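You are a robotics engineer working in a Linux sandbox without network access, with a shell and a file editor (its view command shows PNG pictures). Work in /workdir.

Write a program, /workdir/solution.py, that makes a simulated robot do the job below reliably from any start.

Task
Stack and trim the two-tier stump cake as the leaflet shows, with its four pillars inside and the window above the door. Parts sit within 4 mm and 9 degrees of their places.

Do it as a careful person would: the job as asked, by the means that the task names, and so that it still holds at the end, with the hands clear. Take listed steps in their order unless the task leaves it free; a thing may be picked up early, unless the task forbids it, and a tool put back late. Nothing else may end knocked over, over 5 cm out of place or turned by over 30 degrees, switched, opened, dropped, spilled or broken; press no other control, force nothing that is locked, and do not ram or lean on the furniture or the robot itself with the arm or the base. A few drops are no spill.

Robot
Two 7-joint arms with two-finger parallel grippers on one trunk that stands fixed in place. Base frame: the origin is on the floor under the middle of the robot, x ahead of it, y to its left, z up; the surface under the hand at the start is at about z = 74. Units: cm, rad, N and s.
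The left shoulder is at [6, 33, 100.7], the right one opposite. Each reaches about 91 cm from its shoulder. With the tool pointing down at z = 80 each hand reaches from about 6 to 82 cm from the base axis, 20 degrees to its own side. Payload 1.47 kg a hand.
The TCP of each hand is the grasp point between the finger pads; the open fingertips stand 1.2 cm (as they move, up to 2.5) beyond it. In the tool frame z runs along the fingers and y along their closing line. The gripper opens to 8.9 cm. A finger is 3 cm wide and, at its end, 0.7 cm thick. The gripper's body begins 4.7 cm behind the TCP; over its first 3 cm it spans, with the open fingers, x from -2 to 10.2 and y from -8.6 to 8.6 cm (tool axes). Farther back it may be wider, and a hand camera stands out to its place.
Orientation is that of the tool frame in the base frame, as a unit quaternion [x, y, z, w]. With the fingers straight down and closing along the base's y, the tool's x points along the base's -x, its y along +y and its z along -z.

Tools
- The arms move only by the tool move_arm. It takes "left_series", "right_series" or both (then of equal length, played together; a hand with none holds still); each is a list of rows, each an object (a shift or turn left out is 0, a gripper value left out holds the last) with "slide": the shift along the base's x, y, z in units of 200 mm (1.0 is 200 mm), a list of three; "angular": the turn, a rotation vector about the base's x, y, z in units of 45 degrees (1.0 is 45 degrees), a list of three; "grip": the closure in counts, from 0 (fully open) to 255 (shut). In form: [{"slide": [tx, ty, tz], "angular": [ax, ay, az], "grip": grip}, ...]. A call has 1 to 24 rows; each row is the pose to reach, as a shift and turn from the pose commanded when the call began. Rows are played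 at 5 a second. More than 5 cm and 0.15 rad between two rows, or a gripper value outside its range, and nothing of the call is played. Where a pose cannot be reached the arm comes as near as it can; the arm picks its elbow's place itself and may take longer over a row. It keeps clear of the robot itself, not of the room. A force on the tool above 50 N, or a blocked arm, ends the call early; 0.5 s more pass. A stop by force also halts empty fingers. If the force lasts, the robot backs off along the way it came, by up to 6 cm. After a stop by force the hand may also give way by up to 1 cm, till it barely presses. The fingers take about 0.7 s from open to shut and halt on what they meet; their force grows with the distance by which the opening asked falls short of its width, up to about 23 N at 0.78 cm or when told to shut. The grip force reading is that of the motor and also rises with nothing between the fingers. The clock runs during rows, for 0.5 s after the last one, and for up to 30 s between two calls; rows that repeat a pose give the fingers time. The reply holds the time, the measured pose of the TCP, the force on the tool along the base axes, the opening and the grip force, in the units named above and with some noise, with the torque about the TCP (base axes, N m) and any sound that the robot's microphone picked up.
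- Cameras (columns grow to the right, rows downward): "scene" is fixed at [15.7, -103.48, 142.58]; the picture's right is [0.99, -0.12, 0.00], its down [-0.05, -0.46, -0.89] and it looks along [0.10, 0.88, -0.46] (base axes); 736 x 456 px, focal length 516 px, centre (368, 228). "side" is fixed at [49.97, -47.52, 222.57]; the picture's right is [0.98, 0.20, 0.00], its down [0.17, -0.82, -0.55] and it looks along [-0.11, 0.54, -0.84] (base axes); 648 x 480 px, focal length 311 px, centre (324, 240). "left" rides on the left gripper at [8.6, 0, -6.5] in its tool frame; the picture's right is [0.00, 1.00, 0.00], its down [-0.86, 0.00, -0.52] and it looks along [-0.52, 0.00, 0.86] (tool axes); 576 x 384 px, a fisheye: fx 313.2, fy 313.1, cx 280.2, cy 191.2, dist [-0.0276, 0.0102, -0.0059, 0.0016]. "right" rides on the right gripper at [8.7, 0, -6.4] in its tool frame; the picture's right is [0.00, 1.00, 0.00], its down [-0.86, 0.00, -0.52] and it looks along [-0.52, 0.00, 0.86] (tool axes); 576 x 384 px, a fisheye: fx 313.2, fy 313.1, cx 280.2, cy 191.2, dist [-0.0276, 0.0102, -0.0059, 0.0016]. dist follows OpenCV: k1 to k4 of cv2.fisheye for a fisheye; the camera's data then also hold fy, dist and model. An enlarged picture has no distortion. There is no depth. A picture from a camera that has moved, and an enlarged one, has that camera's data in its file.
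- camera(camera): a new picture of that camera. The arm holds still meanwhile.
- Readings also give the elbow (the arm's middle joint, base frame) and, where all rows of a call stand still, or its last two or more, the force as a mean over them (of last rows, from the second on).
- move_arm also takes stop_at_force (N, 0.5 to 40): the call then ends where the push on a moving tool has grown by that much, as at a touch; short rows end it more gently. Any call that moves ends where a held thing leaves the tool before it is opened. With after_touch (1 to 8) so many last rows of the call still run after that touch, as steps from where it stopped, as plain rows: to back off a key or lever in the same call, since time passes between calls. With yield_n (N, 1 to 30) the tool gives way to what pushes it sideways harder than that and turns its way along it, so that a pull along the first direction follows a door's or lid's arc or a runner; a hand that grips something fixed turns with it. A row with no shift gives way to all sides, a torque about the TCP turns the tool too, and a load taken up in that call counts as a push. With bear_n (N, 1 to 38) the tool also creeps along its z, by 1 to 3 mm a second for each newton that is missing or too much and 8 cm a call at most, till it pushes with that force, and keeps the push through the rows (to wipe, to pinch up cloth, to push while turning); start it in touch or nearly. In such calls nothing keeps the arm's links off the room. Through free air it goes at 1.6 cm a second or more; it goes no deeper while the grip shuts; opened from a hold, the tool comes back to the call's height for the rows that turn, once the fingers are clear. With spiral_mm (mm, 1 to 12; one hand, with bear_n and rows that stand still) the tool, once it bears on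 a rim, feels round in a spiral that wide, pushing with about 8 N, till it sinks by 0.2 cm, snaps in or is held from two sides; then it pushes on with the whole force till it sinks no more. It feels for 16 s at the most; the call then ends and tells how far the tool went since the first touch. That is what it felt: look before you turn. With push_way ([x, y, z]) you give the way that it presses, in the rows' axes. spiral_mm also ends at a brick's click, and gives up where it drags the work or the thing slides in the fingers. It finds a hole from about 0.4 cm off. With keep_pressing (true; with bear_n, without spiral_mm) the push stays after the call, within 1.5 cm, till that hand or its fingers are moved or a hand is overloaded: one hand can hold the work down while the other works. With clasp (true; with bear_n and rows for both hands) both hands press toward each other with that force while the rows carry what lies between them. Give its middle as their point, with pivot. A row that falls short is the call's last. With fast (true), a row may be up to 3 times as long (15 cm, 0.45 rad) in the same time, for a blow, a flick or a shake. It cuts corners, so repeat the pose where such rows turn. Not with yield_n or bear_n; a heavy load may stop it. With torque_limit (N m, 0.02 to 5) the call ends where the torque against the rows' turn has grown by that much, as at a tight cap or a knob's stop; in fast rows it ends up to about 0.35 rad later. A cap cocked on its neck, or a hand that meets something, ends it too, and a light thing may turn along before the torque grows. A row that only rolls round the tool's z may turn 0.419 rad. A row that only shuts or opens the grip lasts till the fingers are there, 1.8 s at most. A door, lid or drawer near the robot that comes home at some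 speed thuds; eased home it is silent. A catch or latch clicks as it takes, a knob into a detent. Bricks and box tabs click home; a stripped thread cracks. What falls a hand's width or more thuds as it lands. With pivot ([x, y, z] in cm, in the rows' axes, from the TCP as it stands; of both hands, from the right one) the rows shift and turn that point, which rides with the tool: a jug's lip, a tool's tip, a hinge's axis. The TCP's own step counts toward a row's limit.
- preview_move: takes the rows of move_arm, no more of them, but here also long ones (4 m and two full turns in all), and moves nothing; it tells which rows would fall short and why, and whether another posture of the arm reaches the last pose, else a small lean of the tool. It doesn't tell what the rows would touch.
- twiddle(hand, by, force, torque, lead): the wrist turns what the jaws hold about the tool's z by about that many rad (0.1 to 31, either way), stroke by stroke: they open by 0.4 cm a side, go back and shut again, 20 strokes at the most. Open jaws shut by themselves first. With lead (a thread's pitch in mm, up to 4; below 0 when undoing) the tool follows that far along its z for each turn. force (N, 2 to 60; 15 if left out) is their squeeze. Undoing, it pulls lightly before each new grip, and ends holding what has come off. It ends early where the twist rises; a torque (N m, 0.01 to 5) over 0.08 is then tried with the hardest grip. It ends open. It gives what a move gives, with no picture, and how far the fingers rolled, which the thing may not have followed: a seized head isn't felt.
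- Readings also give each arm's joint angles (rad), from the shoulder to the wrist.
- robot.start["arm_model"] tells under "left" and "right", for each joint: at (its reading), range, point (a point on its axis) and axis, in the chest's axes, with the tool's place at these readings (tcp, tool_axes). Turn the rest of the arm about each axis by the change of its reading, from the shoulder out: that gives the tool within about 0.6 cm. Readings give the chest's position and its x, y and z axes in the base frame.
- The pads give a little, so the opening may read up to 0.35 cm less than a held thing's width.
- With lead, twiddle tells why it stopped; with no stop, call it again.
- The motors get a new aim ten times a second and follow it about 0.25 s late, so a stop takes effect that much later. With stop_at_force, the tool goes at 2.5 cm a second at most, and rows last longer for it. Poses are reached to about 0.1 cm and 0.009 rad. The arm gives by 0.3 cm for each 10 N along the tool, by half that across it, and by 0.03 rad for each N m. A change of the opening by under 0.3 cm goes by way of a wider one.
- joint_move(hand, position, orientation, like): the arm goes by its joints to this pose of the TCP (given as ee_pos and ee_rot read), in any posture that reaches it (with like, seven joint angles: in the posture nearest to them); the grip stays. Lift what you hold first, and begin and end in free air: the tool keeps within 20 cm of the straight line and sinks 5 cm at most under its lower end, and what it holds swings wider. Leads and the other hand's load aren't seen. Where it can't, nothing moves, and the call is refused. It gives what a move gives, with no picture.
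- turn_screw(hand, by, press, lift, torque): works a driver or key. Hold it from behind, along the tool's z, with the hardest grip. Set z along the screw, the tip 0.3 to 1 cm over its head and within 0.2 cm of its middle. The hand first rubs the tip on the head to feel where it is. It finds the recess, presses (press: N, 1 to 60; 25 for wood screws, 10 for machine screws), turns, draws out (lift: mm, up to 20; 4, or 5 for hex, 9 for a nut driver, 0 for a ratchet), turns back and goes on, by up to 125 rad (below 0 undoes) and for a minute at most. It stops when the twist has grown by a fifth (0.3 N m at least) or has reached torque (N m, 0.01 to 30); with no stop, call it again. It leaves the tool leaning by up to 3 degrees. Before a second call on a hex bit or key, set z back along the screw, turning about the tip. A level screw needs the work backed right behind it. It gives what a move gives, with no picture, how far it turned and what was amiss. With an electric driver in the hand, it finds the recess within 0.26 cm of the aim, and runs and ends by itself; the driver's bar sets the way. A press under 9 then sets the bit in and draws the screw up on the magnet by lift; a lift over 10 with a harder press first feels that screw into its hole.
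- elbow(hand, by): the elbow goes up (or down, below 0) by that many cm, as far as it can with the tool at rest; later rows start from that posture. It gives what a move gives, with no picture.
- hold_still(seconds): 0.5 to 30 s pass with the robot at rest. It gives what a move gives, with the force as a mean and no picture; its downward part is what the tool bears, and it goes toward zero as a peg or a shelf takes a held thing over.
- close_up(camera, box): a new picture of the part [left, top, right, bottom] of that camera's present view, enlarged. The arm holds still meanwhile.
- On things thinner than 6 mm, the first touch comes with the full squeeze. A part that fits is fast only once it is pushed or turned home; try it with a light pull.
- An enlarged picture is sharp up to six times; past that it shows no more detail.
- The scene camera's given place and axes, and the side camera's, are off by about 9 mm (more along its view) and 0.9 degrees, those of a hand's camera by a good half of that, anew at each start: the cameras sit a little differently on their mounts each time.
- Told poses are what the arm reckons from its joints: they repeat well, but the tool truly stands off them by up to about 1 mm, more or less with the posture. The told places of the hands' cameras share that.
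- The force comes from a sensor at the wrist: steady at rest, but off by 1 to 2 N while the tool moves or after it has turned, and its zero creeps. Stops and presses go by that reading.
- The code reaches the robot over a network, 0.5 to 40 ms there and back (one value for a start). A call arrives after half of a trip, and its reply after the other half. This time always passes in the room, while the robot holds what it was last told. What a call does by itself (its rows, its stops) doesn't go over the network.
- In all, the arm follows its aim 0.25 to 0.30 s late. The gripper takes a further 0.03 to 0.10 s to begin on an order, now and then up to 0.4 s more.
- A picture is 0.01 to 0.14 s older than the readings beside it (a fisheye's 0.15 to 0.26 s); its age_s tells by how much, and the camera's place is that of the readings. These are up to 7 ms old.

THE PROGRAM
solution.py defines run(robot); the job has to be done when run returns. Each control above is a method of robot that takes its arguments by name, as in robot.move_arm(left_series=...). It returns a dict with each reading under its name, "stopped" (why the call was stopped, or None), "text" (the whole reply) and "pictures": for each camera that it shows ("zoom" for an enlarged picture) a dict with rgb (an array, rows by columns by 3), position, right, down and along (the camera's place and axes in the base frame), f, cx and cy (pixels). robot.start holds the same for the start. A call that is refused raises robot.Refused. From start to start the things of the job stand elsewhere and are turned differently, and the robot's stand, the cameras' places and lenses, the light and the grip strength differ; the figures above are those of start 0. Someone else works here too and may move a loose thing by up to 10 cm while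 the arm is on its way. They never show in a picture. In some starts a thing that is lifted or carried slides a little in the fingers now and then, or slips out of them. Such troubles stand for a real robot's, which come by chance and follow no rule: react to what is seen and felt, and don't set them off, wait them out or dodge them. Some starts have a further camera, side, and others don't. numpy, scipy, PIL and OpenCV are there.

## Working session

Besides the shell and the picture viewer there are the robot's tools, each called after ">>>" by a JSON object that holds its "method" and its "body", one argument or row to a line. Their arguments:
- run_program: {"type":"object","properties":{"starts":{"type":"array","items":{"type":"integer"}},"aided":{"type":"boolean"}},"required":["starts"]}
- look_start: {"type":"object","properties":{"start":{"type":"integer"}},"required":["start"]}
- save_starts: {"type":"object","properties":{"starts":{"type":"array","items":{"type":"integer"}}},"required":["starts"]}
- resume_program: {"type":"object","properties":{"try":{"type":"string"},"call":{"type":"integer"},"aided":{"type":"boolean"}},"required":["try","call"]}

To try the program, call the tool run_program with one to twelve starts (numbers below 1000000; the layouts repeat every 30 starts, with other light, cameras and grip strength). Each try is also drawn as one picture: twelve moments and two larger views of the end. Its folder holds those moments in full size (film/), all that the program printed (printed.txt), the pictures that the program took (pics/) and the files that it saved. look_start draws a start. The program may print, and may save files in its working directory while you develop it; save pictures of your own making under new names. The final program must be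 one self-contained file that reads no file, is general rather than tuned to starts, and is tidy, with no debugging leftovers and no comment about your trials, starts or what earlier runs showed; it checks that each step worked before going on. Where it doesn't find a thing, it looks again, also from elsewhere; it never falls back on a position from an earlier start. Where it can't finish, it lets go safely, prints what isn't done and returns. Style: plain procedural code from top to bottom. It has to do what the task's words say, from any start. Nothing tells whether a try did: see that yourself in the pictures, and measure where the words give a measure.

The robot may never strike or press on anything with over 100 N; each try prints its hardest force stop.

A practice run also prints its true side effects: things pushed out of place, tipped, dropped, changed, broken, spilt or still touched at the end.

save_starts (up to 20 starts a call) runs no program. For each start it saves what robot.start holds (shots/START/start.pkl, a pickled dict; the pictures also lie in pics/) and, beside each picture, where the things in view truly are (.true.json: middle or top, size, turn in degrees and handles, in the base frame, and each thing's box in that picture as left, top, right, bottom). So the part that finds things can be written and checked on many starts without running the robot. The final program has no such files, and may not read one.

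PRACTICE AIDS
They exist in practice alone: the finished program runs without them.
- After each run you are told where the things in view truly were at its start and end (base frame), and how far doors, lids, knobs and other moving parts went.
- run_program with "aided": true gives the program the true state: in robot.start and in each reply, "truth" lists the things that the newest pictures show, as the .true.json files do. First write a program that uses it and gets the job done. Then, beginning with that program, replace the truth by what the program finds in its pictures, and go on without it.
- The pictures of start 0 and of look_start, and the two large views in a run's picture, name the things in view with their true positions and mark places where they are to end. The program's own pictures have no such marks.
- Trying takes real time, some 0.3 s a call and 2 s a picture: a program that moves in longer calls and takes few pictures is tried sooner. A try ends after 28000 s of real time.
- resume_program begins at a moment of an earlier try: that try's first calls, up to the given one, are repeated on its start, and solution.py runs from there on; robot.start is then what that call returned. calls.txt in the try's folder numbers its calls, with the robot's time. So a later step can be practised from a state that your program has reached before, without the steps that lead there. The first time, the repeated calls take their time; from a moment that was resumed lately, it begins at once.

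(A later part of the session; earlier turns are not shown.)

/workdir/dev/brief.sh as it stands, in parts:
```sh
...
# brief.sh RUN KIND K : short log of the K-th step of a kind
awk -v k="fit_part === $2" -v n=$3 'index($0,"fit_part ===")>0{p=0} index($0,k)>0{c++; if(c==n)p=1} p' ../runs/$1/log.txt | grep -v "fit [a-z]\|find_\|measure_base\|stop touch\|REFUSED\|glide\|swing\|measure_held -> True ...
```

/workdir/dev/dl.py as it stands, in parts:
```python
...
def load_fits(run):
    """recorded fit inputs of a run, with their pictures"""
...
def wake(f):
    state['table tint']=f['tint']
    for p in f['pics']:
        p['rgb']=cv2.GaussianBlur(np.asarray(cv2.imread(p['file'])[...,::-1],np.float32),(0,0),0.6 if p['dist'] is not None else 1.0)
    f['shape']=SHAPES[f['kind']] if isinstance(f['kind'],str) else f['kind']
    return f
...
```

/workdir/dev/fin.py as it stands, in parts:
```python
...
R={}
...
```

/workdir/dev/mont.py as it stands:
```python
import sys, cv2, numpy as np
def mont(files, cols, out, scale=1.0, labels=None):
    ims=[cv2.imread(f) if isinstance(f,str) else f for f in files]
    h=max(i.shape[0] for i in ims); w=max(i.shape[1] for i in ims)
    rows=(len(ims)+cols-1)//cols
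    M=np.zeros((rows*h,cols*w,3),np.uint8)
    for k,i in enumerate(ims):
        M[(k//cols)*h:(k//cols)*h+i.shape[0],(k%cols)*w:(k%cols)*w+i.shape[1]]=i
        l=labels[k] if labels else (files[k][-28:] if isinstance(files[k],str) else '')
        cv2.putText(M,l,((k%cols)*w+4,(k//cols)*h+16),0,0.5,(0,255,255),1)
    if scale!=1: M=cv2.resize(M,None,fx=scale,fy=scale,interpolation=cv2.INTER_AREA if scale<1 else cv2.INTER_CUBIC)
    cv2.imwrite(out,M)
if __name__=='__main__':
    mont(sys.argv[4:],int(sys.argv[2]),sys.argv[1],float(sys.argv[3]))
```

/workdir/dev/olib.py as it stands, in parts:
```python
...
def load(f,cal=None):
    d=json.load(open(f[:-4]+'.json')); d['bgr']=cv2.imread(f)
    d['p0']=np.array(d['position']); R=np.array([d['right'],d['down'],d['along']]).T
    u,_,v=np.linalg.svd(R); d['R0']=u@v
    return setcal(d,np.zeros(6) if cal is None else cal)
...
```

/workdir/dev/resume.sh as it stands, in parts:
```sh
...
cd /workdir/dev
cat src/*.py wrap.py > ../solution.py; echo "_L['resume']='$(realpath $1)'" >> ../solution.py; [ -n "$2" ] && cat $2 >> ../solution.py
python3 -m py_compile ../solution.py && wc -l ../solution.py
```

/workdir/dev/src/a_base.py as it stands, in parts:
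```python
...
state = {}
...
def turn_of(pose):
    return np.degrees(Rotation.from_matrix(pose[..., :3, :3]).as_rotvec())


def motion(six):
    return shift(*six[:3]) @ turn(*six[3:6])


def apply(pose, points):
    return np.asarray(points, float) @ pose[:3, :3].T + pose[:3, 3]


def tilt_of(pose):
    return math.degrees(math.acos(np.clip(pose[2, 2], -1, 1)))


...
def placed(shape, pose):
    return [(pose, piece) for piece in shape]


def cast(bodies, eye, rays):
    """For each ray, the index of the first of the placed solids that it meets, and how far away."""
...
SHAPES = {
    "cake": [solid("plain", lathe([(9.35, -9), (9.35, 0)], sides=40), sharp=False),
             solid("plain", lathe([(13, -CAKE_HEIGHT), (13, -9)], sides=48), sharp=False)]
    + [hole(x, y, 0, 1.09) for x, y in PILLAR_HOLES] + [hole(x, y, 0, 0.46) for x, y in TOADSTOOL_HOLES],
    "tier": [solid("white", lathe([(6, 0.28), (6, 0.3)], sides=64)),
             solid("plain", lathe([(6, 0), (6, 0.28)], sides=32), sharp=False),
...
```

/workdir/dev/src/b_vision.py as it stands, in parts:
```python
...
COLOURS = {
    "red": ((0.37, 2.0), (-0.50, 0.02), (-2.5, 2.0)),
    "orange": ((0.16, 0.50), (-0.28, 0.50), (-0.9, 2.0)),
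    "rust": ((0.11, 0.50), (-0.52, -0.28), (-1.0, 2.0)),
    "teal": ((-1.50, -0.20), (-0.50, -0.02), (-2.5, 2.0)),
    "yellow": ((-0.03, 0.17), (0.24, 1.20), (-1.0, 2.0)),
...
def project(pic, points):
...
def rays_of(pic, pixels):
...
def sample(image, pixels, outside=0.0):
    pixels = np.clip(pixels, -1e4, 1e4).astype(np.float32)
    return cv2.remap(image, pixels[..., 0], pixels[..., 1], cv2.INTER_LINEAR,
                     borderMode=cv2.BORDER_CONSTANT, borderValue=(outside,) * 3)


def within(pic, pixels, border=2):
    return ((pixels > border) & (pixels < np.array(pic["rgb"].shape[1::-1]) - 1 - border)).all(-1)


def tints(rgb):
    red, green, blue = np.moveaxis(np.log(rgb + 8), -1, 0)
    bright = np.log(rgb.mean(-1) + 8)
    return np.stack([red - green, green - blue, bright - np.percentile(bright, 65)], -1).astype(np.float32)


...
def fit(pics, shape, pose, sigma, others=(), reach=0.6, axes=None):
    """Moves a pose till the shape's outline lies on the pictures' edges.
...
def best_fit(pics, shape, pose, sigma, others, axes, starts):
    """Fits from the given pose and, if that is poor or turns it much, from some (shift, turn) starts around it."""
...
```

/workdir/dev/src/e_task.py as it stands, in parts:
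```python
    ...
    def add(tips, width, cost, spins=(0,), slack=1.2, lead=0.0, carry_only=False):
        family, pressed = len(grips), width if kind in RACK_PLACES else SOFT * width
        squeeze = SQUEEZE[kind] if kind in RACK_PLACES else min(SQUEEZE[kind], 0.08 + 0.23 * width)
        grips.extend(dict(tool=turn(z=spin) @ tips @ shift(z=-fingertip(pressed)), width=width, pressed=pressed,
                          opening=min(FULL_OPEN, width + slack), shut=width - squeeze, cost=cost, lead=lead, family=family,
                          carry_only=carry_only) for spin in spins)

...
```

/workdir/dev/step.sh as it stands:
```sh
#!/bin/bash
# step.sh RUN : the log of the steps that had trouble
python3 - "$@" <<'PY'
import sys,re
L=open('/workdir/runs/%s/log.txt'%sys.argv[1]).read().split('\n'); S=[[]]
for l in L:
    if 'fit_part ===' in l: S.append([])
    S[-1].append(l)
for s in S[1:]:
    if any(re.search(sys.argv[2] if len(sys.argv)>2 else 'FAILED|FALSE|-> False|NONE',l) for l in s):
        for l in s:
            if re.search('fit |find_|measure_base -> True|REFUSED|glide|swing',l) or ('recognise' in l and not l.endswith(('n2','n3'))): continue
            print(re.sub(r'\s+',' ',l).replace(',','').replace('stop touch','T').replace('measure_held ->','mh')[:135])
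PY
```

```bash
cd /workdir/dev; cat /tmp/mc_f.txt; bash step.sh 042_start85 | cut -c1-150 | head -150
```

```text
fungus 476 grips; no grip 3 of 120; median cost 2.0
89,-37 h-4 d83 gap5.8 REACH | 83,-22 h-160 d78 gap4.5 room | 83,-24 h50 d78 gap3.0 room
 212 350 fit_part === door
 224 368 recognise -> door [87.68 41.62 76.8] h56.5 t0.6 0.90 n2
 224 368 plan_for -> left fam10 c6.5 final False w5.0 pick [86.95 42.09 77.76] h-34.5 t119.9 put [45.53 0.6 77.62] h-45.0 t120.0
 232 383 grasp -> True open 3.23 gf 16.7 at [87.57 41.73 76.79] h56.5 t0.5 ERR [-0.22 0.23 0.09] yaw 56/56 tilt 0/0
 234 385 set_down [46.15 -0.01 76.66] h45.0 t0.0
 238 396 mh True ERR [-0.02 0.25 0.09] yaw 45/45 tilt 2/2
 240 401 T 2.5 [45.47 0.65 78.24] F [0.1 -0.1 0.3]
 257 426 recognise -> door [46.2 -0.09 76.57] h44.7 t1.6 0.75 n2
 257 426 plan_for -> right fam0 c3.1 final True w5.0 pick [47.78 -1.65 77.43] h-45.7 t164.5 put [51.24 11.78 78.84] h173.1 t165.0
 269 450 grasp -> True open 3.23 gf 16.2 at [46.09 -0.04 76.58] h46.0 t1.2 ERR [-0.12 0.16 -0.12] yaw 46/45 tilt 1/0
 278 468 mh True ERR [0.27 0.12 -0.11] yaw -96/-97 tilt 18/1
 280 472 T 2.5 [47.71 12.2 79.07] F [-1.6 0.5 -0.3]
 282 474 mh True ERR [0.25 0.12 0.18] yaw -97/-98 tilt 0/9
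 284 478 feel_in -> in at [-0.06 -2.37 0.1 0.1 0.1 0.0]
 285 479 T 4 [48.08 12.18 79.14] F [-1.4 -0.4 0.2]
 287 481 T 4 [47.95 12.05 79.1] F [0.4 -0.6 0.2]
 289 483 T 4 [48.07 12.18 79.19] F [-0.9 0.4 -0.3]
 291 485 T 4 [48.05 12.08 79.09] F [-0.7 0.1 0.5]
 293 487 T 4 [48.1 12.14 79.3] F [-1.1 0.0 -0.8]
 293 487 push_home -> False end [-0.03 -2.35 0.25 -0.0 0.0 -0.0]
 295 488 mh True ERR [0.24 0.18 0.17] yaw -97/-98 tilt 0/9
 297 492 T 2.5 [47.62 12.12 78.88] F [-0.9 0.3 0.0]
 299 493 mh True ERR [0.21 0.22 0.14] yaw -97/-98 tilt 0/9
 301 498 T 2.5 [48.08 12.07 79.15] F [-0.6 -0.4 -0.3]
 303 500 mh True ERR [0.24 0.16 0.17] yaw -97/-98 tilt 0/9
 305 503 T 2.5 [48.06 12.04 79.18] F [-0.8 0.4 -0.4]
 307 505 mh True ERR [0.2 0.2 0.18] yaw -97/-99 tilt 0/9
 309 509 T 2.5 [48.08 12.16 79.18] F [-0.7 0.3 -0.2]
 311 511 mh True ERR [0.27 0.14 0.21] yaw -97/-98 tilt 0/9
 313 516 T 2.5 [48.05 11.89 79.28] F [-0.5 -0.3 -0.3]
 315 517 mh True ERR [0.21 0.23 0.21] yaw -97/-98 tilt 0/9
 317 522 T 2.5 [48.08 12.32 79.19] F [-0.7 -0.4 0.3]
 319 523 mh True ERR [0.19 0.18 0.2] yaw -97/-98 tilt 0/9
 321 526 T 2.5 [47.56 12.18 78.78] F [-0.5 -0.3 -0.1]
 323 528 mh True ERR [0.25 0.2 0.21] yaw -97/-98 tilt 0/9
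 325 531 T 2.5 [47.57 11.96 79.0] F [-0.4 0.1 0.4]
 327 532 mh True ERR [0.21 0.2 0.14] yaw -97/-98 tilt 0/9
 329 536 T 2.5 [48.02 12.31 79.08] F [0.6 0.1 0.4]
 331 538 mh True ERR [-0.09 0.22 0.15] yaw -98/-99 tilt 1/9
 334 542 T 2.5 [48.07 11.87 79.19] F [-0.3 0.3 -0.4]
 336 543 mh True ERR [-0.27 0.31 0.31] yaw -97/-98 tilt 9/10
 338 547 T 2.5 [48.45 12.17 79.46] F [-0.8 0.3 -0.5]
 340 549 mh True ERR [-0.22 0.27 0.32] yaw -97/-98 tilt 0/19
 342 552 T 2.5 [48.27 11.83 79.26] F [-0.4 -0.3 0.0]
 344 553 mh True ERR [-0.19 0.25 0.32] yaw -97/-98 tilt 0/19
 346 556 T 2.5 [48.29 12.25 79.21] F [-0.2 0.1 0.2]
 348 558 mh True ERR [-0.13 0.25 0.26] yaw -97/-98 tilt 0/19
 350 561 T 2.5 [48.45 12.05 79.65] F [-0.9 0.1 0.0]
 352 563 mh True ERR [-0.15 0.27 0.28] yaw -97/-97 tilt 0/19
 354 566 T 2.5 [48.26 12.07 79.04] F [-0.4 0.0 0.1]
 356 568 mh True ERR [-0.15 0.28 0.31] yaw -97/-98 tilt 1/20
 358 571 T 2.5 [48.43 12.09 79.74] F [-0.5 0.0 -0.4]
 359 573 feel_in -> FAILED
 367 584 mh True ERR [-0.13 0.29 0.32] yaw -97/-98 tilt 0/19
 370 588 T 2.5 [48.34 12.02 79.35] F [-0.6 0.1 -0.4]
 372 590 mh True ERR [-0.21 0.23 0.25] yaw -97/-97 tilt 0/20
 374 593 T 2.5 [48.42 12.01 79.52] F [-0.7 0.0 -0.7]
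 376 595 mh True ERR [-0.15 0.24 0.35] yaw -97/-98 tilt 0/19
 378 598 T 2.5 [48.3 12.01 79.34] F [-0.7 0.5 -0.1]
 380 599 mh True ERR [-0.13 0.24 0.32] yaw -97/-98 tilt 0/19
 382 603 T 2.5 [48.43 12.06 79.59] F [-0.8 0.1 -0.4]
 384 604 mh True ERR [-0.16 0.26 0.33] yaw -97/-98 tilt 0/19
 386 608 T 2.5 [48.29 12.02 79.26] F [-0.4 0.1 0.3]
 388 609 mh True ERR [-0.12 0.28 0.25] yaw -97/-98 tilt 0/19
 390 613 T 2.5 [48.29 11.78 79.4] F [-0.3 0.2 -0.1]
 392 614 mh True ERR [-0.12 0.2 0.3] yaw -97/-98 tilt 0/19
 394 618 T 2.5 [48.38 12.23 79.38] F [-0.6 -0.2 0.0]
 396 619 mh True ERR [-0.15 0.25 0.27] yaw -97/-98 tilt 0/19
 398 623 T 2.5 [48.4 11.83 79.5] F [-0.9 -0.5 -0.3]
 400 624 mh True ERR [-0.2 0.27 0.33] yaw -97/-98 tilt 0/19
 402 628 T 2.5 [48.44 12.2 79.46] F [-0.6 0.1 -0.4]
 404 629 mh True ERR [-0.17 0.28 0.26] yaw -97/-98 tilt 0/19
 406 632 T 2.5 [48.23 11.85 79.28] F [-0.3 -0.3 0.3]
 408 634 mh True ERR [-0.17 0.25 0.27] yaw -97/-97 tilt 0/19
 410 637 T 2.5 [48.29 12.25 79.25] F [-0.3 0.5 -0.1]
 412 639 mh True ERR [-0.18 0.21 0.27] yaw -97/-97 tilt 0/19
 414 642 T 2.5 [48.43 11.99 79.69] F [-0.3 0.5 -0.6]
 416 644 mh True ERR [-0.18 0.26 0.25] yaw -97/-97 tilt 0/19
 418 647 T 2.5 [48.22 12.04 79.08] F [-0.6 -0.4 -0.2]
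 420 648 mh True ERR [-0.13 0.25 0.25] yaw -97/-97 tilt 0/19
 422 652 T 2.5 [48.43 11.95 79.84] F [-0.5 0.2 -0.8]
 423 654 feel_in -> FAILED
 424 655 insert -> FALSE
 424 655 set_down [46.09 -0.04 76.58] h46.0 t1.2
 429 667 mh True ERR [-0.01 0.16 0.11] yaw 45/45 tilt 17/19
 431 672 T 2.5 [48.05 -1.99 77.61] F [-0.1 0.5 0.1]
 443 689 recognise -> door [46.22 -0.08 76.65] h45.5 t1.5 0.82 n2
 443 689 plan_for -> left fam2 c3.7 final True w5.0 pick [47.65 -1.52 77.46] h-44.2 t170.0 put [51.36 11.78 78.83] h173.1 t170.0
 451 704 grasp -> True open 3.23 gf 16.6 at [46.22 -0.04 76.65] h44.6 t1.5 ERR [0.02 0.16 -0.05] yaw 45/46 tilt 1/0
 460 720 mh True ERR [0.07 0.14 -0.05] yaw -97/-96 tilt 0/1
 463 725 feel_in -> in at [-0.0 -2.33 -0.01 -0.5 0.2 -0.2]
 465 730 T 3 [51.59 11.79 78.79] F [-1.5 0.3 -3.3]
 465 730 push_home -> True end [-0.01 0.19 -0.03 -0.0 -0.1 -0.0]
 472 737 sits -> FALSE partly [0.02 0.25 -0.24 -0.9 -1.7 -0.9] ERR [0.05 0.1 -0.11] yaw -98/-97 tilt 2/0
 472 737 plan_for -> NONE
 472 737 take_stock 
 497 772 recognise -> fungus [66.93 -31.34 74.66] h-169.3 t0.2 0.55 n3
 497 772 recognise -> fungus [44.14 -12.09 74.7] h-75.8 t3.8 0.38 n3
 497 772 recognise -> fungus [51.94 -31.29 75.57] h-41.1 t13.4 0.20 n3
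 497 772 recognise -> upturned [44.24 -12.52 74.96] h116.7 t173.7 0.17 n3
 497 772 recognise -> upturned [66.95 -31.47 74.84] h12.0 t164.9 0.24 n3
 497 772 recognise -> upturned [51.62 -31.1 75.77] h160.9 t163.9 0.24 n3
 497 772 recognise -> toadstool [48.17 44.0 74.9] h-146.8 t74.2 0.49 n2
 497 772 recognise -> toadstool [77.39 32.74 74.59] h-129.0 t72.9 0.62 n2
 497 772 plan_for -> NONE
 497 772 take_stock 
 521 815 recognise -> fungus [66.91 -31.35 74.66] h-169.9 t2.8 0.55 n3
 521 815 recognise -> fungus [51.6 -31.16 75.54] h-16.0 t2.7 0.57 n3
 521 815 recognise -> upturned [66.99 -31.35 75.0] h7.8 t163.8 0.27 n3
 521 815 recognise -> upturned [51.59 -31.15 75.72] h162.0 t161.4 0.28 n3
 521 815 recognise -> upturned [69.58 49.99 77.01] h-0.3 t163.4 0.19 n2
 521 815 recognise -> toadstool [48.26 43.89 74.77] h-143.3 t72.3 0.58 n3
 521 815 plan_for -> NONE
 521 815 take_stock 
 542 856 recognise -> fungus [44.07 -12.11 74.72] h-75.2 t1.4 0.47 n3
 542 856 recognise -> upturned [44.0 -12.13 74.71] h104.7 t179.7 0.28 n3
 542 856 recognise -> upturned [63.06 38.14 76.79] h89.2 t174.3 0.23 n2
 542 856 recognise -> toadstool [48.26 43.9 74.76] h-143.0 t72.7 0.52 n3
 542 856 plan_for -> NONE
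 542 856 take_stock 
 568 908 recognise -> fungus [66.96 -31.34 74.69] h-169.2 t0.5 0.55 n3
 568 908 recognise -> fungus [51.63 -31.13 75.57] h-16.2 t1.3 0.51 n3
 568 908 recognise -> fungus [44.09 -12.08 74.71] h-76.4 t3.1 0.36 n3
 568 908 recognise -> upturned [44.15 -12.35 74.85] h112.7 t175.3 0.17 n3
 568 908 recognise -> upturned [66.98 -31.48 74.91] h11.1 t164.0 0.22 n3
 568 908 recognise -> upturned [51.64 -31.1 75.87] h163.4 t164.1 0.25 n3
 568 908 recognise -> toadstool [48.12 43.99 74.9] h-146.5 t76.1 0.51 n2
 568 908 recognise -> toadstool [77.38 32.71 74.61] h-128.5 t74.0 0.61 n2
 568 908 plan_for -> NONE
 568 908 take_stock 
 592 950 recognise -> fungus [66.91 -31.36 74.68] h-169.5 t3.0 0.59 n3
 592 950 recognise -> fungus [51.61 -31.16 75.59] h-15.9 t1.0 0.56 n3
 592 950 recognise -> upturned [67.0 -31.36 75.03] h7.1 t163.6 0.28 n3
 592 950 recognise -> upturned [51.61 -31.14 75.8] h162.0 t161.2 0.27 n3
 592 950 recognise -> upturned [73.26 47.79 77.58] h-88.0 t166.6 0.24 n2
 592 950 recognise -> toadstool [48.28 43.85 74.81] h-140.8 t74.1 0.51 n3
 592 950 plan_for -> NONE
 592 950 take_stock 
 613 990 recognise -> fungus [44.07 -12.07 74.75] h-75.4 t3.4 0.49 n3
 613 990 recognise -> upturned [44.0 -12.11 74.68] h105.7 t178.6 0.28 n3
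 613 990 recognise -> upturned [72.81 48.67 77.18] h-73.2 t170.6 0.16 n3
 613 990 recognise -> toadstool [48.28 43.88 74.75] h-143.1 t72.7 0.56 n3
 613 990 plan_for -> NONE
 613 990 take_stock 
 639 1043 recognise -> fungus [66.95 -31.33 74.68] h-169.6 t2.3 0.53 n3
 639 1043 recognise -> fungus [51.62 -31.1 75.52] h-17.2 t2.5 0.52 n3
 639 1043 recognise -> fungus [44.11 -12.09 74.73] h-76.0 t2.2 0.37 n3
 639 1043 recognise -> upturned [46.69 -11.25 74.6] h-68.7 t174.1 0.19 n3
 639 1043 recognise -> upturned [66.95 -31.4 74.84] h13.3 t158.0 0.21 n3
 639 1043 recognise -> upturned [51.61 -31.07 75.8] h160.9 t164.6 0.23 n3
```

```bash
cd /workdir/dev; awk '$1>=269 && $1<=284 || $1>=331 && $1<=340' ../runs/042_start85/log.txt | grep "fit " | cut -c1-110; python3 - <<'E'
import glob,cv2,numpy as np,os
F=[f for n in(278,282,336,340,460) for f in sorted(glob.glob('/workdir/runs/042_start85/f%04d_*'%n))[:2]]
ims=[cv2.putText(cv2.resize(cv2.imread(f),(400,400)),os.path.basename(f),(2,14),0,.5,(0,255,255)) for f in F][:6]
while len(ims)<6: ims.append(ims[0]*0)
cv2.imwrite('/workdir/pics/m1.png',np.vstack([np.hstack(ims[:3]),np.hstack(ims[3:])]))
E
sed -n '/^def outline/,$p' src/b_vision.py
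```

```text
 275   464    fit measure_base+ [-0.05, -0.02, 0.04, -0.0, 0.0, 0.0] sup 1.00
 278   468    fit measure_held [-0.02, 0.02, -0.01, -0.0, -0.0, 0.2] sup 0.45
 278   468    fit measure_held+ [-0.14, 0.14, 0.36, -0.2, 17.5, -0.7] sup 0.98
 282   474    fit measure_held [0.07, 0.01, 0.04, 0.0, 0.1, -0.1] sup 0.81
 331   538    fit measure_held [-0.02, -0.01, -0.01, -0.0, 0.1, 0.1] sup 0.80
 331   538    fit measure_held+ [0.27, 0.01, -0.14, -0.3, -1.0, 0.9] sup 0.97
 336   543    fit measure_held [-0.01, 0.01, -0.02, -0.0, -0.0, -0.1] sup 0.80
 336   543    fit measure_held+ [0.15, 0.03, 0.13, 0.1, -9.3, 0.2] sup 0.94
 340   549    fit measure_held [-0.01, -0.01, 0.0, 0.0, 0.0, -0.0] sup 0.86
def outline(pic, shape, pose, others):
    """Points on the visible outlines of a shape, their outward normals in the picture, their solids."""
    scale = pic["f"][0] / norm(apply(pose, shape[0]["middle"]) - pic["pose"][:3, 3])
    points, normals, owners = [], [], []
    for index, piece in enumerate(shape):
        if piece["sharp"]:
            flat = project(pic, apply(pose, piece["corners"]))
            ring = cv2.convexHull(flat.astype(np.float32), returnPoints=False)[:, 0]
            sides = flat[np.roll(ring, -1)] - flat[ring]
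            lengths = norm(sides, axis=1) + 1e-9
            at = np.linspace(0, lengths.sum(), int(np.clip(lengths.sum() / scale / 0.16, 12, 200)), endpoint=False)
            side = np.searchsorted(np.cumsum(lengths), at, side="right")
            rest = ((np.cumsum(lengths)[side] - at) / lengths[side])[:, None]
            points.append(piece["corners"][ring[side]] * rest + piece["corners"][np.roll(ring, -1)[side]] * (1 - rest))
            normals.append(sides[side, ::-1] * (1, -1) / lengths[side, None])
            owners.append(np.full(len(at), index))
    points, normals, owners = np.vstack(points), np.vstack(normals), np.concatenate(owners)
    pixels, eye = project(pic, apply(pose, points)), pic["pose"][:3, 3]
    bodies = placed(shape, pose) + others + pic["fingers"]
    inner = cast(bodies, eye, rays_of(pic, pixels - normals * 0.04 * scale))[0]
    outer, outer_far = cast(bodies, eye, rays_of(pic, pixels + normals * 0.1 * scale))
    hidden = (outer >= len(shape)) & (outer_far < norm(apply(pose, points) - eye, axis=1) - 0.5)
    keep = (inner == owners) & (outer != owners) & ~hidden & within(pic, pixels, 4)
    return points[keep], normals[keep], owners[keep], scale


def find_edges(pic, shape, pose, others, reach):
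    """For each outline point, the picture's best edge within reach along its normal, and its strength."""
    points, normals, owners, scale = outline(pic, shape, pose, others)
    if not len(points):
        return None
    pixels = project(pic, apply(pose, points))
    blur = max(1.0, reach * scale / 14)
    gap, span = round(2.5 * blur), max(reach * scale, 2.0)
    steps = np.arange(-math.ceil(span) - gap, math.ceil(span) + gap + 1)
    lines = pixels[:, None] + normals[:, None] * steps[:, None]
    beside = normals[:, None, ::-1] * (1, -1) * max(1.0, 0.04 * scale)
    rgb = sum(sample(pic["rgb"], lines + k * beside) for k in (-1, 0, 1)) / 3
    rise = ndimage.gaussian_filter1d(rgb, blur, axis=1, order=1, mode="nearest")
    slope = norm(rise, axis=2)
    contrast = slope * (blur + 1) * 2.5 / (rgb.mean(2) + 25) * within(pic, lines, gap)
    worth = contrast / (contrast + 0.15)
    for index in np.unique(owners):
        mine, colour = owners == index, shape[index]["colour"]
        if colour == "dark":
            worth[mine] *= np.where(rise[mine].sum(2) > 0, 1, 0.1)
        elif colour in COLOURS:
            like = ndimage.gaussian_filter1d(sample(likeness(pic, colour, True), lines[mine]), blur, axis=1)
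            worth[mine] *= (0.25 + 0.75 * np.roll(like, gap, 1)) * (1 - 0.6 * np.roll(like, -gap, 1))
    worth *= (slope >= np.roll(slope, 1, 1)) & (slope >= np.roll(slope, -1, 1)) & (abs(steps) <= span)
    best = (worth * np.exp(-0.7 * (steps / span) ** 2)).argmax(1).clip(1, len(steps) - 2)
    before, peak, after = (slope[np.arange(len(best)), best + k] for k in (-1, 0, 1))
    where = steps[best] + (0.5 * (before - after) / np.minimum(before - 2 * peak + after, -1e-6)).clip(-0.5, 0.5)
    return dict(pic=pic, points=points, normals=normals / scale, found=pixels + normals * where[:, None],
                worth=worth[np.arange(len(best)), best])


def misfit(edges, world):
    return ((project(edges["pic"], world) - edges["found"]) * edges["normals"]).sum(1)


def fit(pics, shape, pose, sigma, others=(), reach=0.6, axes=None):
    """Moves a pose till the shape's outline lies on the pictures' edges.

    sigma tells how far the pose may be off along and about the given axes (else its own).
    Returns the pose and the share of the visible outline that has an edge.
    """
    axes = pose if axes is None else axes
    start, six, stiff = inv(axes) @ pose, np.zeros(6), 1 / np.array(sigma, float) ** 2
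    reaches = [max(0.12, reach * 0.68 ** k) for k in range(math.ceil(math.log(reach / 0.12) / 0.385) + 2)]
    for reach in reaches:
        seen = [edges for pic in pics if (edges := find_edges(pic, shape, pose, list(others), reach))]
        if not seen:
            return pose, 0.0
        trust = min(1, 30 / sum(len(edges["points"]) for edges in seen)) / (0.02 + 0.15 * reach) ** 2
        for _ in range(4):
            normal, push = np.diag(stiff), -stiff * six
            for edges in seen:
                world = apply(pose, edges["points"])
                error = misfit(edges, world)
                slope = np.stack([misfit(edges, world + 0.01 * axis) - error for axis in axes[:3, :3].T], 1) / 0.01
                rows = np.hstack([slope, np.radians(np.cross(apply(inv(axes), world) - six[:3], slope))])
                weight = trust * edges["worth"] / (1 + (error / (0.3 * reach)) ** 2)
                normal += rows.T @ (rows * weight[:, None])
                push -= rows.T @ (error * weight)
            step = np.linalg.solve(normal, push)
            six = np.r_[six[:3] + step[:3], turn_of(turn(*step[3:]) @ turn(*six[3:]))]
            pose = axes @ motion(six) @ start
    good = np.concatenate([(abs(misfit(e, apply(pose, e["points"]))) < 0.07) * np.minimum(1, e["worth"] / 0.25)
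                           for e in seen])
    return pose, good.sum() / max(len(good), 20)


def best_fit(pics, shape, pose, sigma, others, axes, starts):
    """Fits from the given pose and, if that is poor or turns it much, from some (shift, turn) starts around it."""
    fits = []
    for start in [np.zeros(6)] + starts:
        found, support = fit(pics, shape, axes @ motion(start) @ inv(axes) @ pose, sigma, others, 0.6, axes)
        worth = support - max(0, norm(turn_of(found @ inv(pose))) - 6) / 100
        fits.append((worth - (0.08 if fits else 0), found, support))
        if fits[0][0] >= 0.85:
            break
    return max(fits, key=lambda entry: entry[0])[1:]


def colour_match(pics, shape, pose, others=(), around=None):
    """Overlap, from 0 to 1, of the pixels that have the shape's colours and those that should."""
    corners = apply(pose, np.vstack([piece["corners"] for piece in shape]))
    both = either = 1e-6
    for pic in pics:
        flat = project(pic, corners if around is None else around)
        xs, ys = np.meshgrid(*[np.linspace(low, high, 36) for low, high in zip(flat.min(0), flat.max(0))])
        pixels = np.stack([xs, ys], -1).reshape(1, -1, 2)
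        first = cast(placed(shape, pose) + list(others) + pic["fingers"], pic["pose"][:3, 3], rays_of(pic, pixels[0]))[0]
        shown = (first < len(shape)) & within(pic, pixels[0])
        for colour in {piece["colour"] for piece in shape} & set(COLOURS):
            like = sample(likeness(pic, colour), pixels)[0] * shown
            should = np.isin(first, [i for i, piece in enumerate(shape) if piece["colour"] == colour]) & shown
            both += like[should].sum()
            either += should.sum() + (0 if colour == "white" else like[~should].sum())
    return both / either if either > 10 else 0.0
```

View /workdir/pics/m1.png

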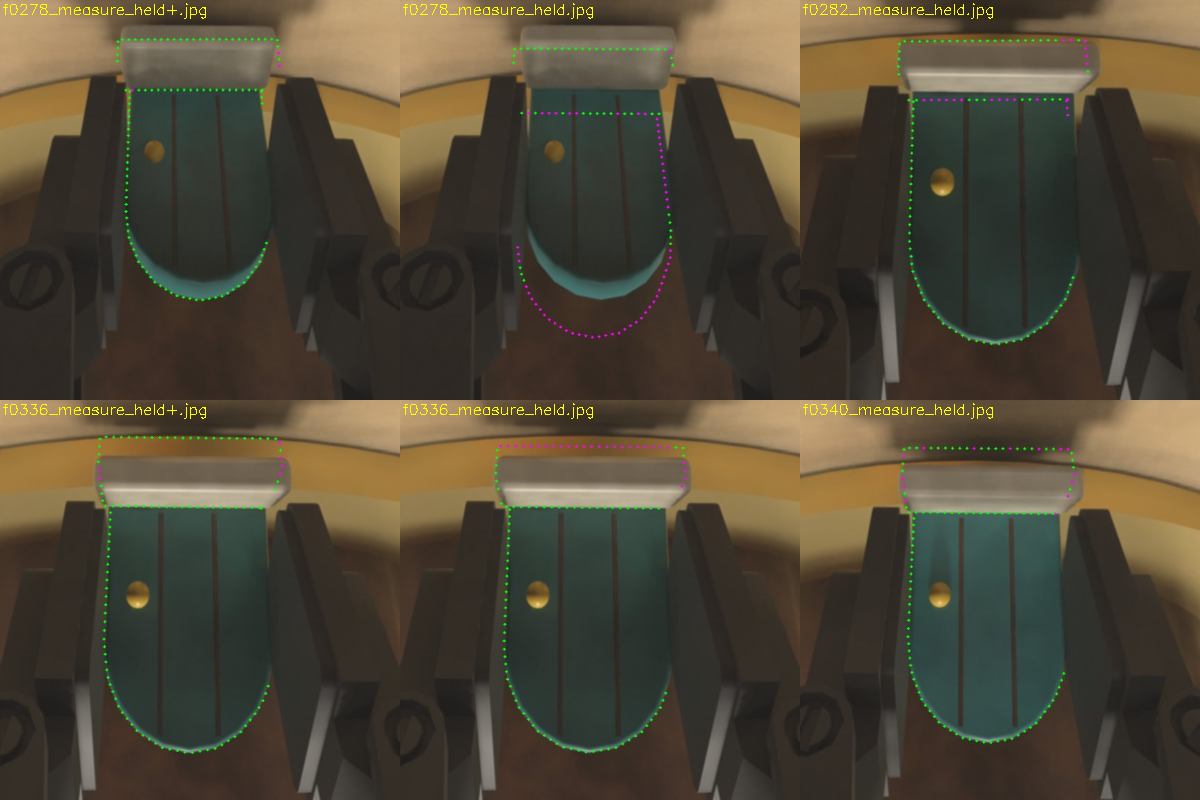

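```bash
cd /workdir/runs; python3 - <<'E'
import glob,re
for f in sorted(glob.glob('0[234]*_start*/log.txt')):
    L=open(f).read().split('\n'); kind=None; first=False; fits=[]; out=[]
    if 'inject' in open(f[:-7]+'solution.py').read(): continue
    for l in L:
        if 'fit_part ===' in l: kind=l.split()[-1]
        if 'grasp -> True' in l: first=True
        if 'fit measure_held' in l: fits.append(re.sub(r'[,\[\]]','',l.split('measure_held')[1]))
        if 'measure_held ->' in l:
            m=re.search(r'ERR (\[.*\]) yaw (\S+) tilt (\d+)/(\d+)',l)
            if m and kind in('door','fungus','toadstool'):
                a,b=int(m[3]),int(m[4]); big=len(fits)>1 and (float(fits[-1].split()[-1])>float(fits[0].split()[-1])+.08) and max(abs(float(v)) for v in fits[-1].split()[1:4])>.25
                if (big and first) or (abs(a-b)>4 and not out): out.append('%s %s %s %s %s -> %s err%s t%d/%d'%(f[:12],l.split()[0],kind[:4],'1st' if first else '   ',fits[0].split()[-1],fits[-1],m[1].replace(',',''),a,b))
            fits=[]; first=False
    for o in out[:3]: print(o)
E
```

```text
020_start34/ 315 fung 1st 0.56 -> + -0.28 0.01 0.0 -0.1 1.9 0.0 sup 1.00 err[-0.03 0.0 0.12] t2/2
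020_start34/ 378 fung 1st 0.46 -> + -0.51 0.07 -0.09 -0.1 -0.5 0.1 sup 0.99 err[0.04 0.12 0.14] t0/1
020_start42/ 330 fung 1st 0.43 -> + -0.7 -0.13 -0.04 0.1 3.2 0.3 sup 0.95 err[-0.11 -0.14 0.17] t3/2
021_start47/ 405 door 1st 0.64 -> + -0.21 -0.01 0.34 0.1 19.8 -0.0 sup 0.95 err[0.33 -0.19 -0.25] t20/0
021_start47/ 611 fung 1st 0.52 -> + -0.57 -0.07 -0.04 -0.1 1.2 -0.1 sup 0.99 err[-0.16 -0.18 0.1] t1/1
022_start65/ 424 fung 1st 0.40 -> + -0.64 -0.08 -0.07 -0.2 -0.1 0.3 sup 0.98 err[-0.05 -0.04 0.14] t0/1
022_start76/ 418 toad 1st 0.64 -> + 0.1 0.02 -0.28 0.0 2.7 -0.4 sup 0.90 err[-0.26 0.09 -0.0] t3/1
022_start76/ 463 toad 1st 0.56 -> + 0.46 0.08 -0.09 -0.1 0.7 -0.1 sup 0.82 err[-0.33 -0.11 -0.04] t1/0
022_start78/ 436 fung 1st 0.94 ->  -0.03 -0.05 -0.02 0.0 0.1 0.4 sup 0.94 err[-0.03 -0.05 -0.19] t180/0
022_start79/ 238 door 1st 0.68 -> + -0.2 0.12 0.52 -0.1 16.4 -0.3 sup 0.92 err[0.34 0.14 -0.19] t17/4
022_start79/ 540 fung 1st 0.59 -> + -0.33 -0.02 -0.14 0.6 3.5 -0.5 sup 0.99 err[-0.11 0.06 0.17] t4/4
028_start70/ 247 door 1st 0.79 -> + 0.27 -0.07 -0.17 0.2 0.4 0.9 sup 0.97 err[-0.12 -0.17 0.14] t0/1
028_start74/ 428 fung 1st 0.75 -> + 0.28 0.1 -0.1 0.1 -1.1 -0.3 sup 0.98 err[0.0 -0.01 0.04] t1/1
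028_start74/ 502 toad 1st 0.61 -> + 0.06 0.12 -0.39 -0.2 -0.6 0.3 sup 0.92 err[-0.18 0.11 0.04] t1/0
028_start75/ 393 fung 1st 0.59 -> + -0.48 0.01 -0.02 0.1 3.5 0.1 sup 0.99 err[0.01 0.18 0.12] t4/4
028_start91/ 535 toad 1st 0.71 -> + 0.11 -0.05 -0.26 0.1 1.3 0.1 sup 0.91 err[0.17 -0.25 -0.02] t1/2
028_start92/ 270 door 1st 0.54 -> + 0.12 0.01 0.33 -0.1 -0.4 0.2 sup 0.98 err[-0.05 -0.2 0.12] t1/1
028_start93/ 305 door 1st 0.57 -> + -0.01 -0.03 0.55 -0.0 1.1 -0.0 sup 0.97 err[-0.09 -0.01 0.16] t1/0
028_start93/ 374 fung 1st 0.45 -> + -0.28 -0.04 -0.13 0.1 0.5 0.1 sup 1.00 err[-0.14 -0.0 0.16] t1/1
029_start102 693 toad 1st 0.66 -> + 0.18 0.02 -0.36 0.0 -0.4 -0.0 sup 0.89 err[0.11 0.28 0.08] t0/0
029_start104 1108 toad 1st 0.76 -> + 0.27 -0.1 -0.13 0.0 0.6 0.9 sup 0.93 err[-0.14 -0.0 0.09] t0/1
029_start94/ 574 fung 1st 0.46 -> + -0.81 0.11 -0.16 0.2 7.8 -0.7 sup 0.98 err[-0.32 -0.15 0.35] t8/7
029_start94/ 742 toad 1st 0.58 -> + 0.0 0.03 -0.26 0.0 6.7 -0.1 sup 0.74 err[-0.17 0.06 -0.03] t2/1
029_start95/ 425 fung 1st 0.94 ->  0.0 0.02 0.01 -0.0 0.1 -0.5 sup 0.94 err[-0.09 -0.14 -0.16] t180/173
029_start96/ 661 fung 1st 0.63 -> + 0.41 0.01 0.38 -0.1 1.0 -0.2 sup 0.97 err[-0.14 0.01 0.04] t75/73
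031_start120 347 door 1st 0.79 -> + 0.02 -0.04 0.34 0.3 -4.6 -0.1 sup 0.99 err[0.13 0.14 -0.03] t90/91
031_start120 687 fung 1st 0.51 -> + -0.48 -0.09 -0.11 0.1 0.3 0.3 sup 0.96 err[0.14 0.37 0.3] t0/0
031_start122 241 door 1st 0.63 -> + 0.15 0.13 0.33 -0.2 1.3 0.3 sup 0.99 err[-0.03 -0.02 0.23] t1/1
031_start122 375 door 1st 0.59 -> + 0.03 0.02 0.51 0.1 0.3 -0.0 sup 0.99 err[-0.01 0.04 0.18] t1/0
031_start122 497 fung 1st 0.63 -> + 0.57 0.05 -0.43 -0.0 -6.0 0.2 sup 0.72 err[-0.02 0.07 0.04] t179/180
031_start126 581 fung 1st 0.61 -> + 0.48 -0.09 -0.11 0.0 0.0 3.7 sup 0.97 err[0.07 -0.08 0.08] t180/179
031_start129 457 fung 1st 0.36 -> + -0.52 0.2 -0.07 -0.0 1.6 -0.4 sup 0.99 err[-0.21 0.02 0.18] t2/2
031_start129 577 fung 1st 0.42 -> + -0.37 0.11 -0.05 -0.1 0.7 -0.0 sup 1.00 err[-0.24 0.03 0.12] t1/1
031_start131 330 door 1st 0.71 -> + 0.05 -0.01 0.42 -0.1 -2.9 0.9 sup 0.85 err[0.07 0.06 0.25] t3/16
032_start123 60 fung 1st 0.43 -> + -0.55 -0.01 -0.02 0.3 1.3 -0.3 sup 0.99 err[-0.05 -0.07 0.08] t1/1
033_start134 270 door 1st 0.80 -> + 0.05 -0.03 0.3 0.0 0.8 -0.0 sup 1.00 err[0.05 -0.11 0.02] t1/1
033_start135 274 fung 1st 0.79 -> + -0.3 -0.02 -0.0 0.2 -0.0 0.2 sup 0.99 err[-0.03 0.05 0.07] t0/0
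033_start151 310 fung 1st 0.45 -> + -0.81 0.04 0.01 -0.2 5.1 0.0 sup 1.00 err[-0.1 -0.1 0.09] t5/5
033_start161 254 door 1st 0.60 -> + 0.04 -0.07 0.47 -0.1 0.3 0.3 sup 0.99 err[-0.01 -0.0 0.07] t0/1
033_start161 359 fung 1st 0.85 -> + -0.26 -0.03 -0.04 -0.2 0.8 0.1 sup 0.99 err[0.0 -0.14 0.12] t1/1
033_start161 471 toad 1st 0.59 -> + 0.26 -0.09 -0.15 0.2 9.0 -0.8 sup 0.83 err[-0.24 0.11 -0.0] t1/0
035_start28/ 320 fung 1st 0.35 -> + -0.31 -0.1 -0.13 0.2 1.6 0.3 sup 0.98 err[0.09 -0.25 0.17] t2/2
042_start54/ 377 toad 1st 0.68 -> + 0.11 -0.04 -0.29 0.0 -0.0 -0.3 sup 0.90 err[-0.03 0.25 0.12] t73/74
042_start58/ 354 fung 1st 0.39 -> + -0.31 0.06 -0.13 0.0 2.7 -0.1 sup 0.98 err[-0.1 -0.18 0.17] t2/3
042_start85/ 238 door 1st 0.74 -> + -0.41 0.0 0.33 -0.2 -1.8 -0.1 sup 0.90 err[-0.02 0.25 0.09] t2/2
042_start85/ 278 door 1st 0.45 -> + -0.14 0.14 0.36 -0.2 17.5 -0.7 sup 0.98 err[0.27 0.12 -0.11] t18/1
```

```bash
cd /workdir/dev; sed -n '/^COLOURS/,/^SLANTS.*/p' src/b_vision.py; sed -n '/fits/p' wrap.py | head; cat > t55.py <<'E'
from dl import *
import re
S=[]
for run in sorted(glob.glob('/workdir/runs/0[234]*_start*')):
    if not os.path.exists(run+'/fits.pkl') or not os.path.exists(run+'/calls.pkl'): continue
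    try: F=load_fits(os.path.basename(run))
    except Exception as e: print(run,e); continue
    if not S: print({k:(type(v).__name__) for k,v in F[-1].items()},F[-1]['pics'][0].keys())
    calls,_=pickle.load(open(run+'/calls.pkl','rb')); seen=set()
    for f in F:
        sh=SHAPES[f['kind']] if isinstance(f['kind'],str) else f['kind']
        if sh[0]['colour']!='teal' or not f['pics'][0].get('file'): continue
        n=f['pics'][-1]['n']; name=f.get('name') or f.get('who')
        if (n,name) in seen: continue
        seen.add((n,name)); t=calls[n-1][2].get('truth'); t=t['things'] if isinstance(t,dict) else t
        t=[x for x in t or [] if 'fairy' in x['name']]
        if t: f['truth']=t[0]; f['run']=os.path.basename(run); S.append(f)
pickle.dump(S,open('/tmp/doors.pkl','wb'))
from collections import Counter; print(len(S),Counter(f.get('name') or f.get('who') for f in S))
E
OMP_NUM_THREADS=1 python3 t55.py; sed -n '/^def err/,/^def /p' wrap.py | head -20
```

```text
COLOURS = {
    "red": ((0.37, 2.0), (-0.50, 0.02), (-2.5, 2.0)),
    "orange": ((0.16, 0.50), (-0.28, 0.50), (-0.9, 2.0)),
    "rust": ((0.11, 0.50), (-0.52, -0.28), (-1.0, 2.0)),
    "teal": ((-1.50, -0.20), (-0.50, -0.02), (-2.5, 2.0)),
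    "yellow": ((-0.03, 0.17), (0.24, 1.20), (-1.0, 2.0)),
    "wafer": ((0.0, 0.13), (0.09, 0.28), (-0.7, 0.5)),
    "moss": ((-0.50, -0.12), (0.08, 0.90), (-1.5, 2.0)),
    "white": ((-0.22, -0.04), (-0.38, -0.10), (-0.65, 2.0)),
}
# Sheen washes these out along slanted tracks: their second range is of green/blue less so much of red/green.
SLANTS = {"orange": 1.4, "rust": 1.4}
_L['fits']=[]; _L['pics']=[]
    if who!='recognise' and not any(f['n']==_L['n'] and f['who']==who for f in _L['fits'][-1:]):
        _L['fits'].append(dict(n=_L['n'],who=who,pics=[_slim(p) for p in pics],kind=_kind(shape),pose=pose,sigma=sigma,others=list(others),reach=reach,axes=axes,out=P,q=q,tint=state['table tint']))
    _pk.dump(_L['fits'],open(_OUT+'/fits.pkl','wb'))
{'n': 'int', 'who': 'str', 'pics': 'list', 'kind': 'str', 'pose': 'ndarray', 'sigma': 'tuple', 'others': 'list', 'reach': 'float', 'axes': 'ndarray', 'out': 'ndarray', 'q': 'float32', 'tint': 'dict'} dict_keys(['hand', 'told', 'joints', 'pose', 'f', 'centre', 'dist', 'fingers', 'n', 'file'])
570 Counter({'measure_held': 269, 'grasp+': 153, 'sits+': 113, 'measure_held+': 35})
```

```bash
cd /workdir/dev; cat > t56.py <<'E'
from dl import *
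S=pickle.load(open('/tmp/doors.pkl','rb')); R={}
for f in S:
    if f['who']=='measure_held+' or f['q']<.9 or (f['run'],f['who']) in R: continue
    wake(f); p=f['pics'][-1]; sh=f['shape']
    flat=project(p,apply(f['out'],sh[1]['corners'])); xs,ys=np.meshgrid(*[np.linspace(a,b,24) for a,b in zip(flat.min(0),flat.max(0))]); px=np.stack([xs,ys],-1).reshape(1,-1,2)
    m=(cast(placed(sh,f['out'])+f['others']+p['fingers'],p['pose'][:3,3],rays_of(p,px[0]))[0]==1)&within(p,px[0])
    if m.sum()>30:
        t=sample(tints(p['rgb']),px)[0][m]-state['table tint'][p['hand']]; R[f['run'],f['who']]=np.r_[np.median(t,0),np.percentile(t[:,:2],85,axis=0)]
    p.pop('rgb')
for w in('grasp+','measure_held','sits+'):
    A=np.array([v for k,v in R.items() if k[1]==w]); print(w,len(A)); print(np.percentile(A,[0,5,50,95,100],axis=0).round(2))
E
OMP_NUM_THREADS=1 python3 t56.py
```

```text
grasp+ 80
[[-0.11 -0.14 -0.45 -0.09 -0.13]
 [-0.1  -0.13 -0.38 -0.09 -0.12]
 [-0.09 -0.12 -0.19 -0.03 -0.06]
 [-0.08 -0.08  0.07 -0.01 -0.01]
 [-0.07 -0.07  0.13  0.01 -0.  ]]
measure_held 65
[[-0.11 -0.15 -0.32 -0.08 -0.12]
 [-0.1  -0.14 -0.03 -0.08 -0.11]
 [-0.09 -0.13  0.34 -0.06 -0.09]
 [-0.08 -0.09  0.54 -0.03 -0.04]
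 [-0.04 -0.06  0.59  0.   -0.01]]
sits+ 70
[[-0.11 -0.15  0.07 -0.1  -0.14]
 [-0.1  -0.14  0.34 -0.09 -0.12]
 [-0.1  -0.13  0.45 -0.07 -0.1 ]
 [-0.09 -0.1   0.52 -0.05 -0.07]
 [-0.08 -0.09  0.56 -0.04 -0.06]]
```

```bash
cd /workdir/dev; cat > t57.py <<'E'
from dl import *
S=pickle.load(open('/tmp/doors.pkl','rb')); mode=sys.argv[1]
COLOURS['stone']=((-0.22,-0.03),(-0.19,-0.04),(-2.5,2.0))
if 'p' in mode:
    import inspect as I
    src=open('src/b_vision.py').read(); src=src[src.index('def best_fit'):src.index('def colour_match')].replace('- 6) / 100','- 6) / 50'); exec(src)
def held(pic,shape,prior,others,axes):
    pose, support = fit([pic], shape, prior, (0.04, 0.1, 0.04, 0.4, 0.4, 1), others, 0.3, axes)
    slid = norm((inv(axes) @ pose @ inv(prior) @ axes)[[0, 2], 3]) > 0.15
    if slid or support < (0.8 if 'h' not in mode else 0.88):
        starts = [(x, 0, z, 0, pitch, 0) for x, z, pitch in ((0, 0.6, 0), (0, 1.2, 0), (0.6, 0, 0), (-0.6, 0, 0), (0, 0, 10), (0, 0, -10))]
        loose = best_fit([pic], shape, prior, (0.2, 0.1, 0.4, 1, 5, 3), others, axes, starts)
        if loose[1] > support + (0 if slid else 0.08): pose, support = loose
    return pose,support
seen=set(); R={}
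for f in S:
    if f['who']!='measure_held' or f['q']<.92 or f['run'] in seen or abs(tilt_of(f['out'])-f['truth']['tilt'])>1.6 or f['truth']['tilt']>5: continue
    seen.add(f['run']); wake(f); p=f['pics'][-1]; sh=[dict(x) for x in f['shape']]; A=f['axes']
    if 's' in mode: sh[1]['colour']='stone'
    for name,d in(('none',(0,0,0)),('slide.35',(-.1,.35,0)),('slide.6',(-.15,.6,0)),('slide.9',(-.2,.9,0)),('rot+9',(0,0,9)),('rot-9',(0,0,-9)),('rot-17',(0,0,-17))):
        prior=A@inv(motion((d[0],0,d[1],0,d[2],0)))@inv(A)@f['out']
        pose,s=held(p,sh,prior,f['others'],A); e=inv(f['out'])@pose
        R.setdefault(name,[]).append((abs(apply(e,(0,2.8,0))[2]),norm(turn_of(e)),s))
    for k in list(p):
        if k=='rgb' or isinstance(k,tuple): p.pop(k)
print(mode,len(seen))
for k,v in R.items():
    v=np.array(v); print('%9s tip med %.2f p90 %.2f  >.25: %d  rot>5: %d  sup med %.2f min %.2f'%(k,np.median(v[:,0]),np.percentile(v[:,0],90),(v[:,0]>.25).sum(),(v[:,1]>5).sum(),np.median(v[:,2]),v[:,2].min()))
E
export OMP_NUM_THREADS=1; (python3 t57.py o > /tmp/a.txt; python3 t57.py p >> /tmp/a.txt) & (python3 t57.py s > /tmp/b.txt; python3 t57.py sp >> /tmp/b.txt); wait; cat /tmp/a.txt /tmp/b.txt
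```

```text
o 68
     none tip med 0.01 p90 0.03  >.25: 0  rot>5: 0  sup med 0.98 min 0.90
 slide.35 tip med 0.04 p90 0.22  >.25: 7  rot>5: 0  sup med 0.98 min 0.80
  slide.6 tip med 0.04 p90 0.12  >.25: 2  rot>5: 0  sup med 0.98 min 0.82
  slide.9 tip med 0.05 p90 0.14  >.25: 2  rot>5: 1  sup med 0.98 min 0.87
    rot+9 tip med 0.56 p90 0.62  >.25: 36  rot>5: 44  sup med 0.91 min 0.80
    rot-9 tip med 0.11 p90 0.68  >.25: 17  rot>5: 19  sup med 0.97 min 0.80
   rot-17 tip med 0.15 p90 0.29  >.25: 10  rot>5: 14  sup med 0.98 min 0.80
p 68
     none tip med 0.01 p90 0.03  >.25: 0  rot>5: 0  sup med 0.98 min 0.90
 slide.35 tip med 0.04 p90 0.22  >.25: 7  rot>5: 0  sup med 0.98 min 0.80
  slide.6 tip med 0.04 p90 0.12  >.25: 2  rot>5: 0  sup med 0.98 min 0.82
  slide.9 tip med 0.05 p90 0.14  >.25: 2  rot>5: 1  sup med 0.98 min 0.87
    rot+9 tip med 0.56 p90 0.62  >.25: 36  rot>5: 44  sup med 0.91 min 0.80
    rot-9 tip med 0.11 p90 0.68  >.25: 17  rot>5: 19  sup med 0.97 min 0.80
   rot-17 tip med 0.32 p90 1.31  >.25: 38  rot>5: 43  sup med 0.96 min 0.74
s 68
     none tip med 0.01 p90 0.03  >.25: 0  rot>5: 0  sup med 0.97 min 0.82
 slide.35 tip med 0.04 p90 0.19  >.25: 5  rot>5: 1  sup med 0.97 min 0.81
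  slide.6 tip med 0.05 p90 0.17  >.25: 4  rot>5: 1  sup med 0.97 min 0.84
  slide.9 tip med 0.06 p90 0.21  >.25: 5  rot>5: 2  sup med 0.97 min 0.83
    rot+9 tip med 0.11 p90 0.62  >.25: 19  rot>5: 24  sup med 0.91 min 0.80
    rot-9 tip med 0.14 p90 0.56  >.25: 19  rot>5: 18  sup med 0.96 min 0.80
   rot-17 tip med 0.25 p90 1.13  >.25: 34  rot>5: 34  sup med 0.96 min 0.65
sp 68
     none tip med 0.01 p90 0.03  >.25: 0  rot>5: 0  sup med 0.97 min 0.82
 slide.35 tip med 0.04 p90 0.19  >.25: 5  rot>5: 1  sup med 0.97 min 0.81
  slide.6 tip med 0.05 p90 0.17  >.25: 4  rot>5: 1  sup med 0.97 min 0.84
  slide.9 tip med 0.06 p90 0.21  >.25: 5  rot>5: 2  sup med 0.97 min 0.83
    rot+9 tip med 0.11 p90 0.62  >.25: 19  rot>5: 24  sup med 0.91 min 0.80
    rot-9 tip med 0.13 p90 0.56  >.25: 18  rot>5: 17  sup med 0.96 min 0.80
   rot-17 tip med 0.27 p90 1.18  >.25: 42  rot>5: 45  sup med 0.95 min 0.63
```

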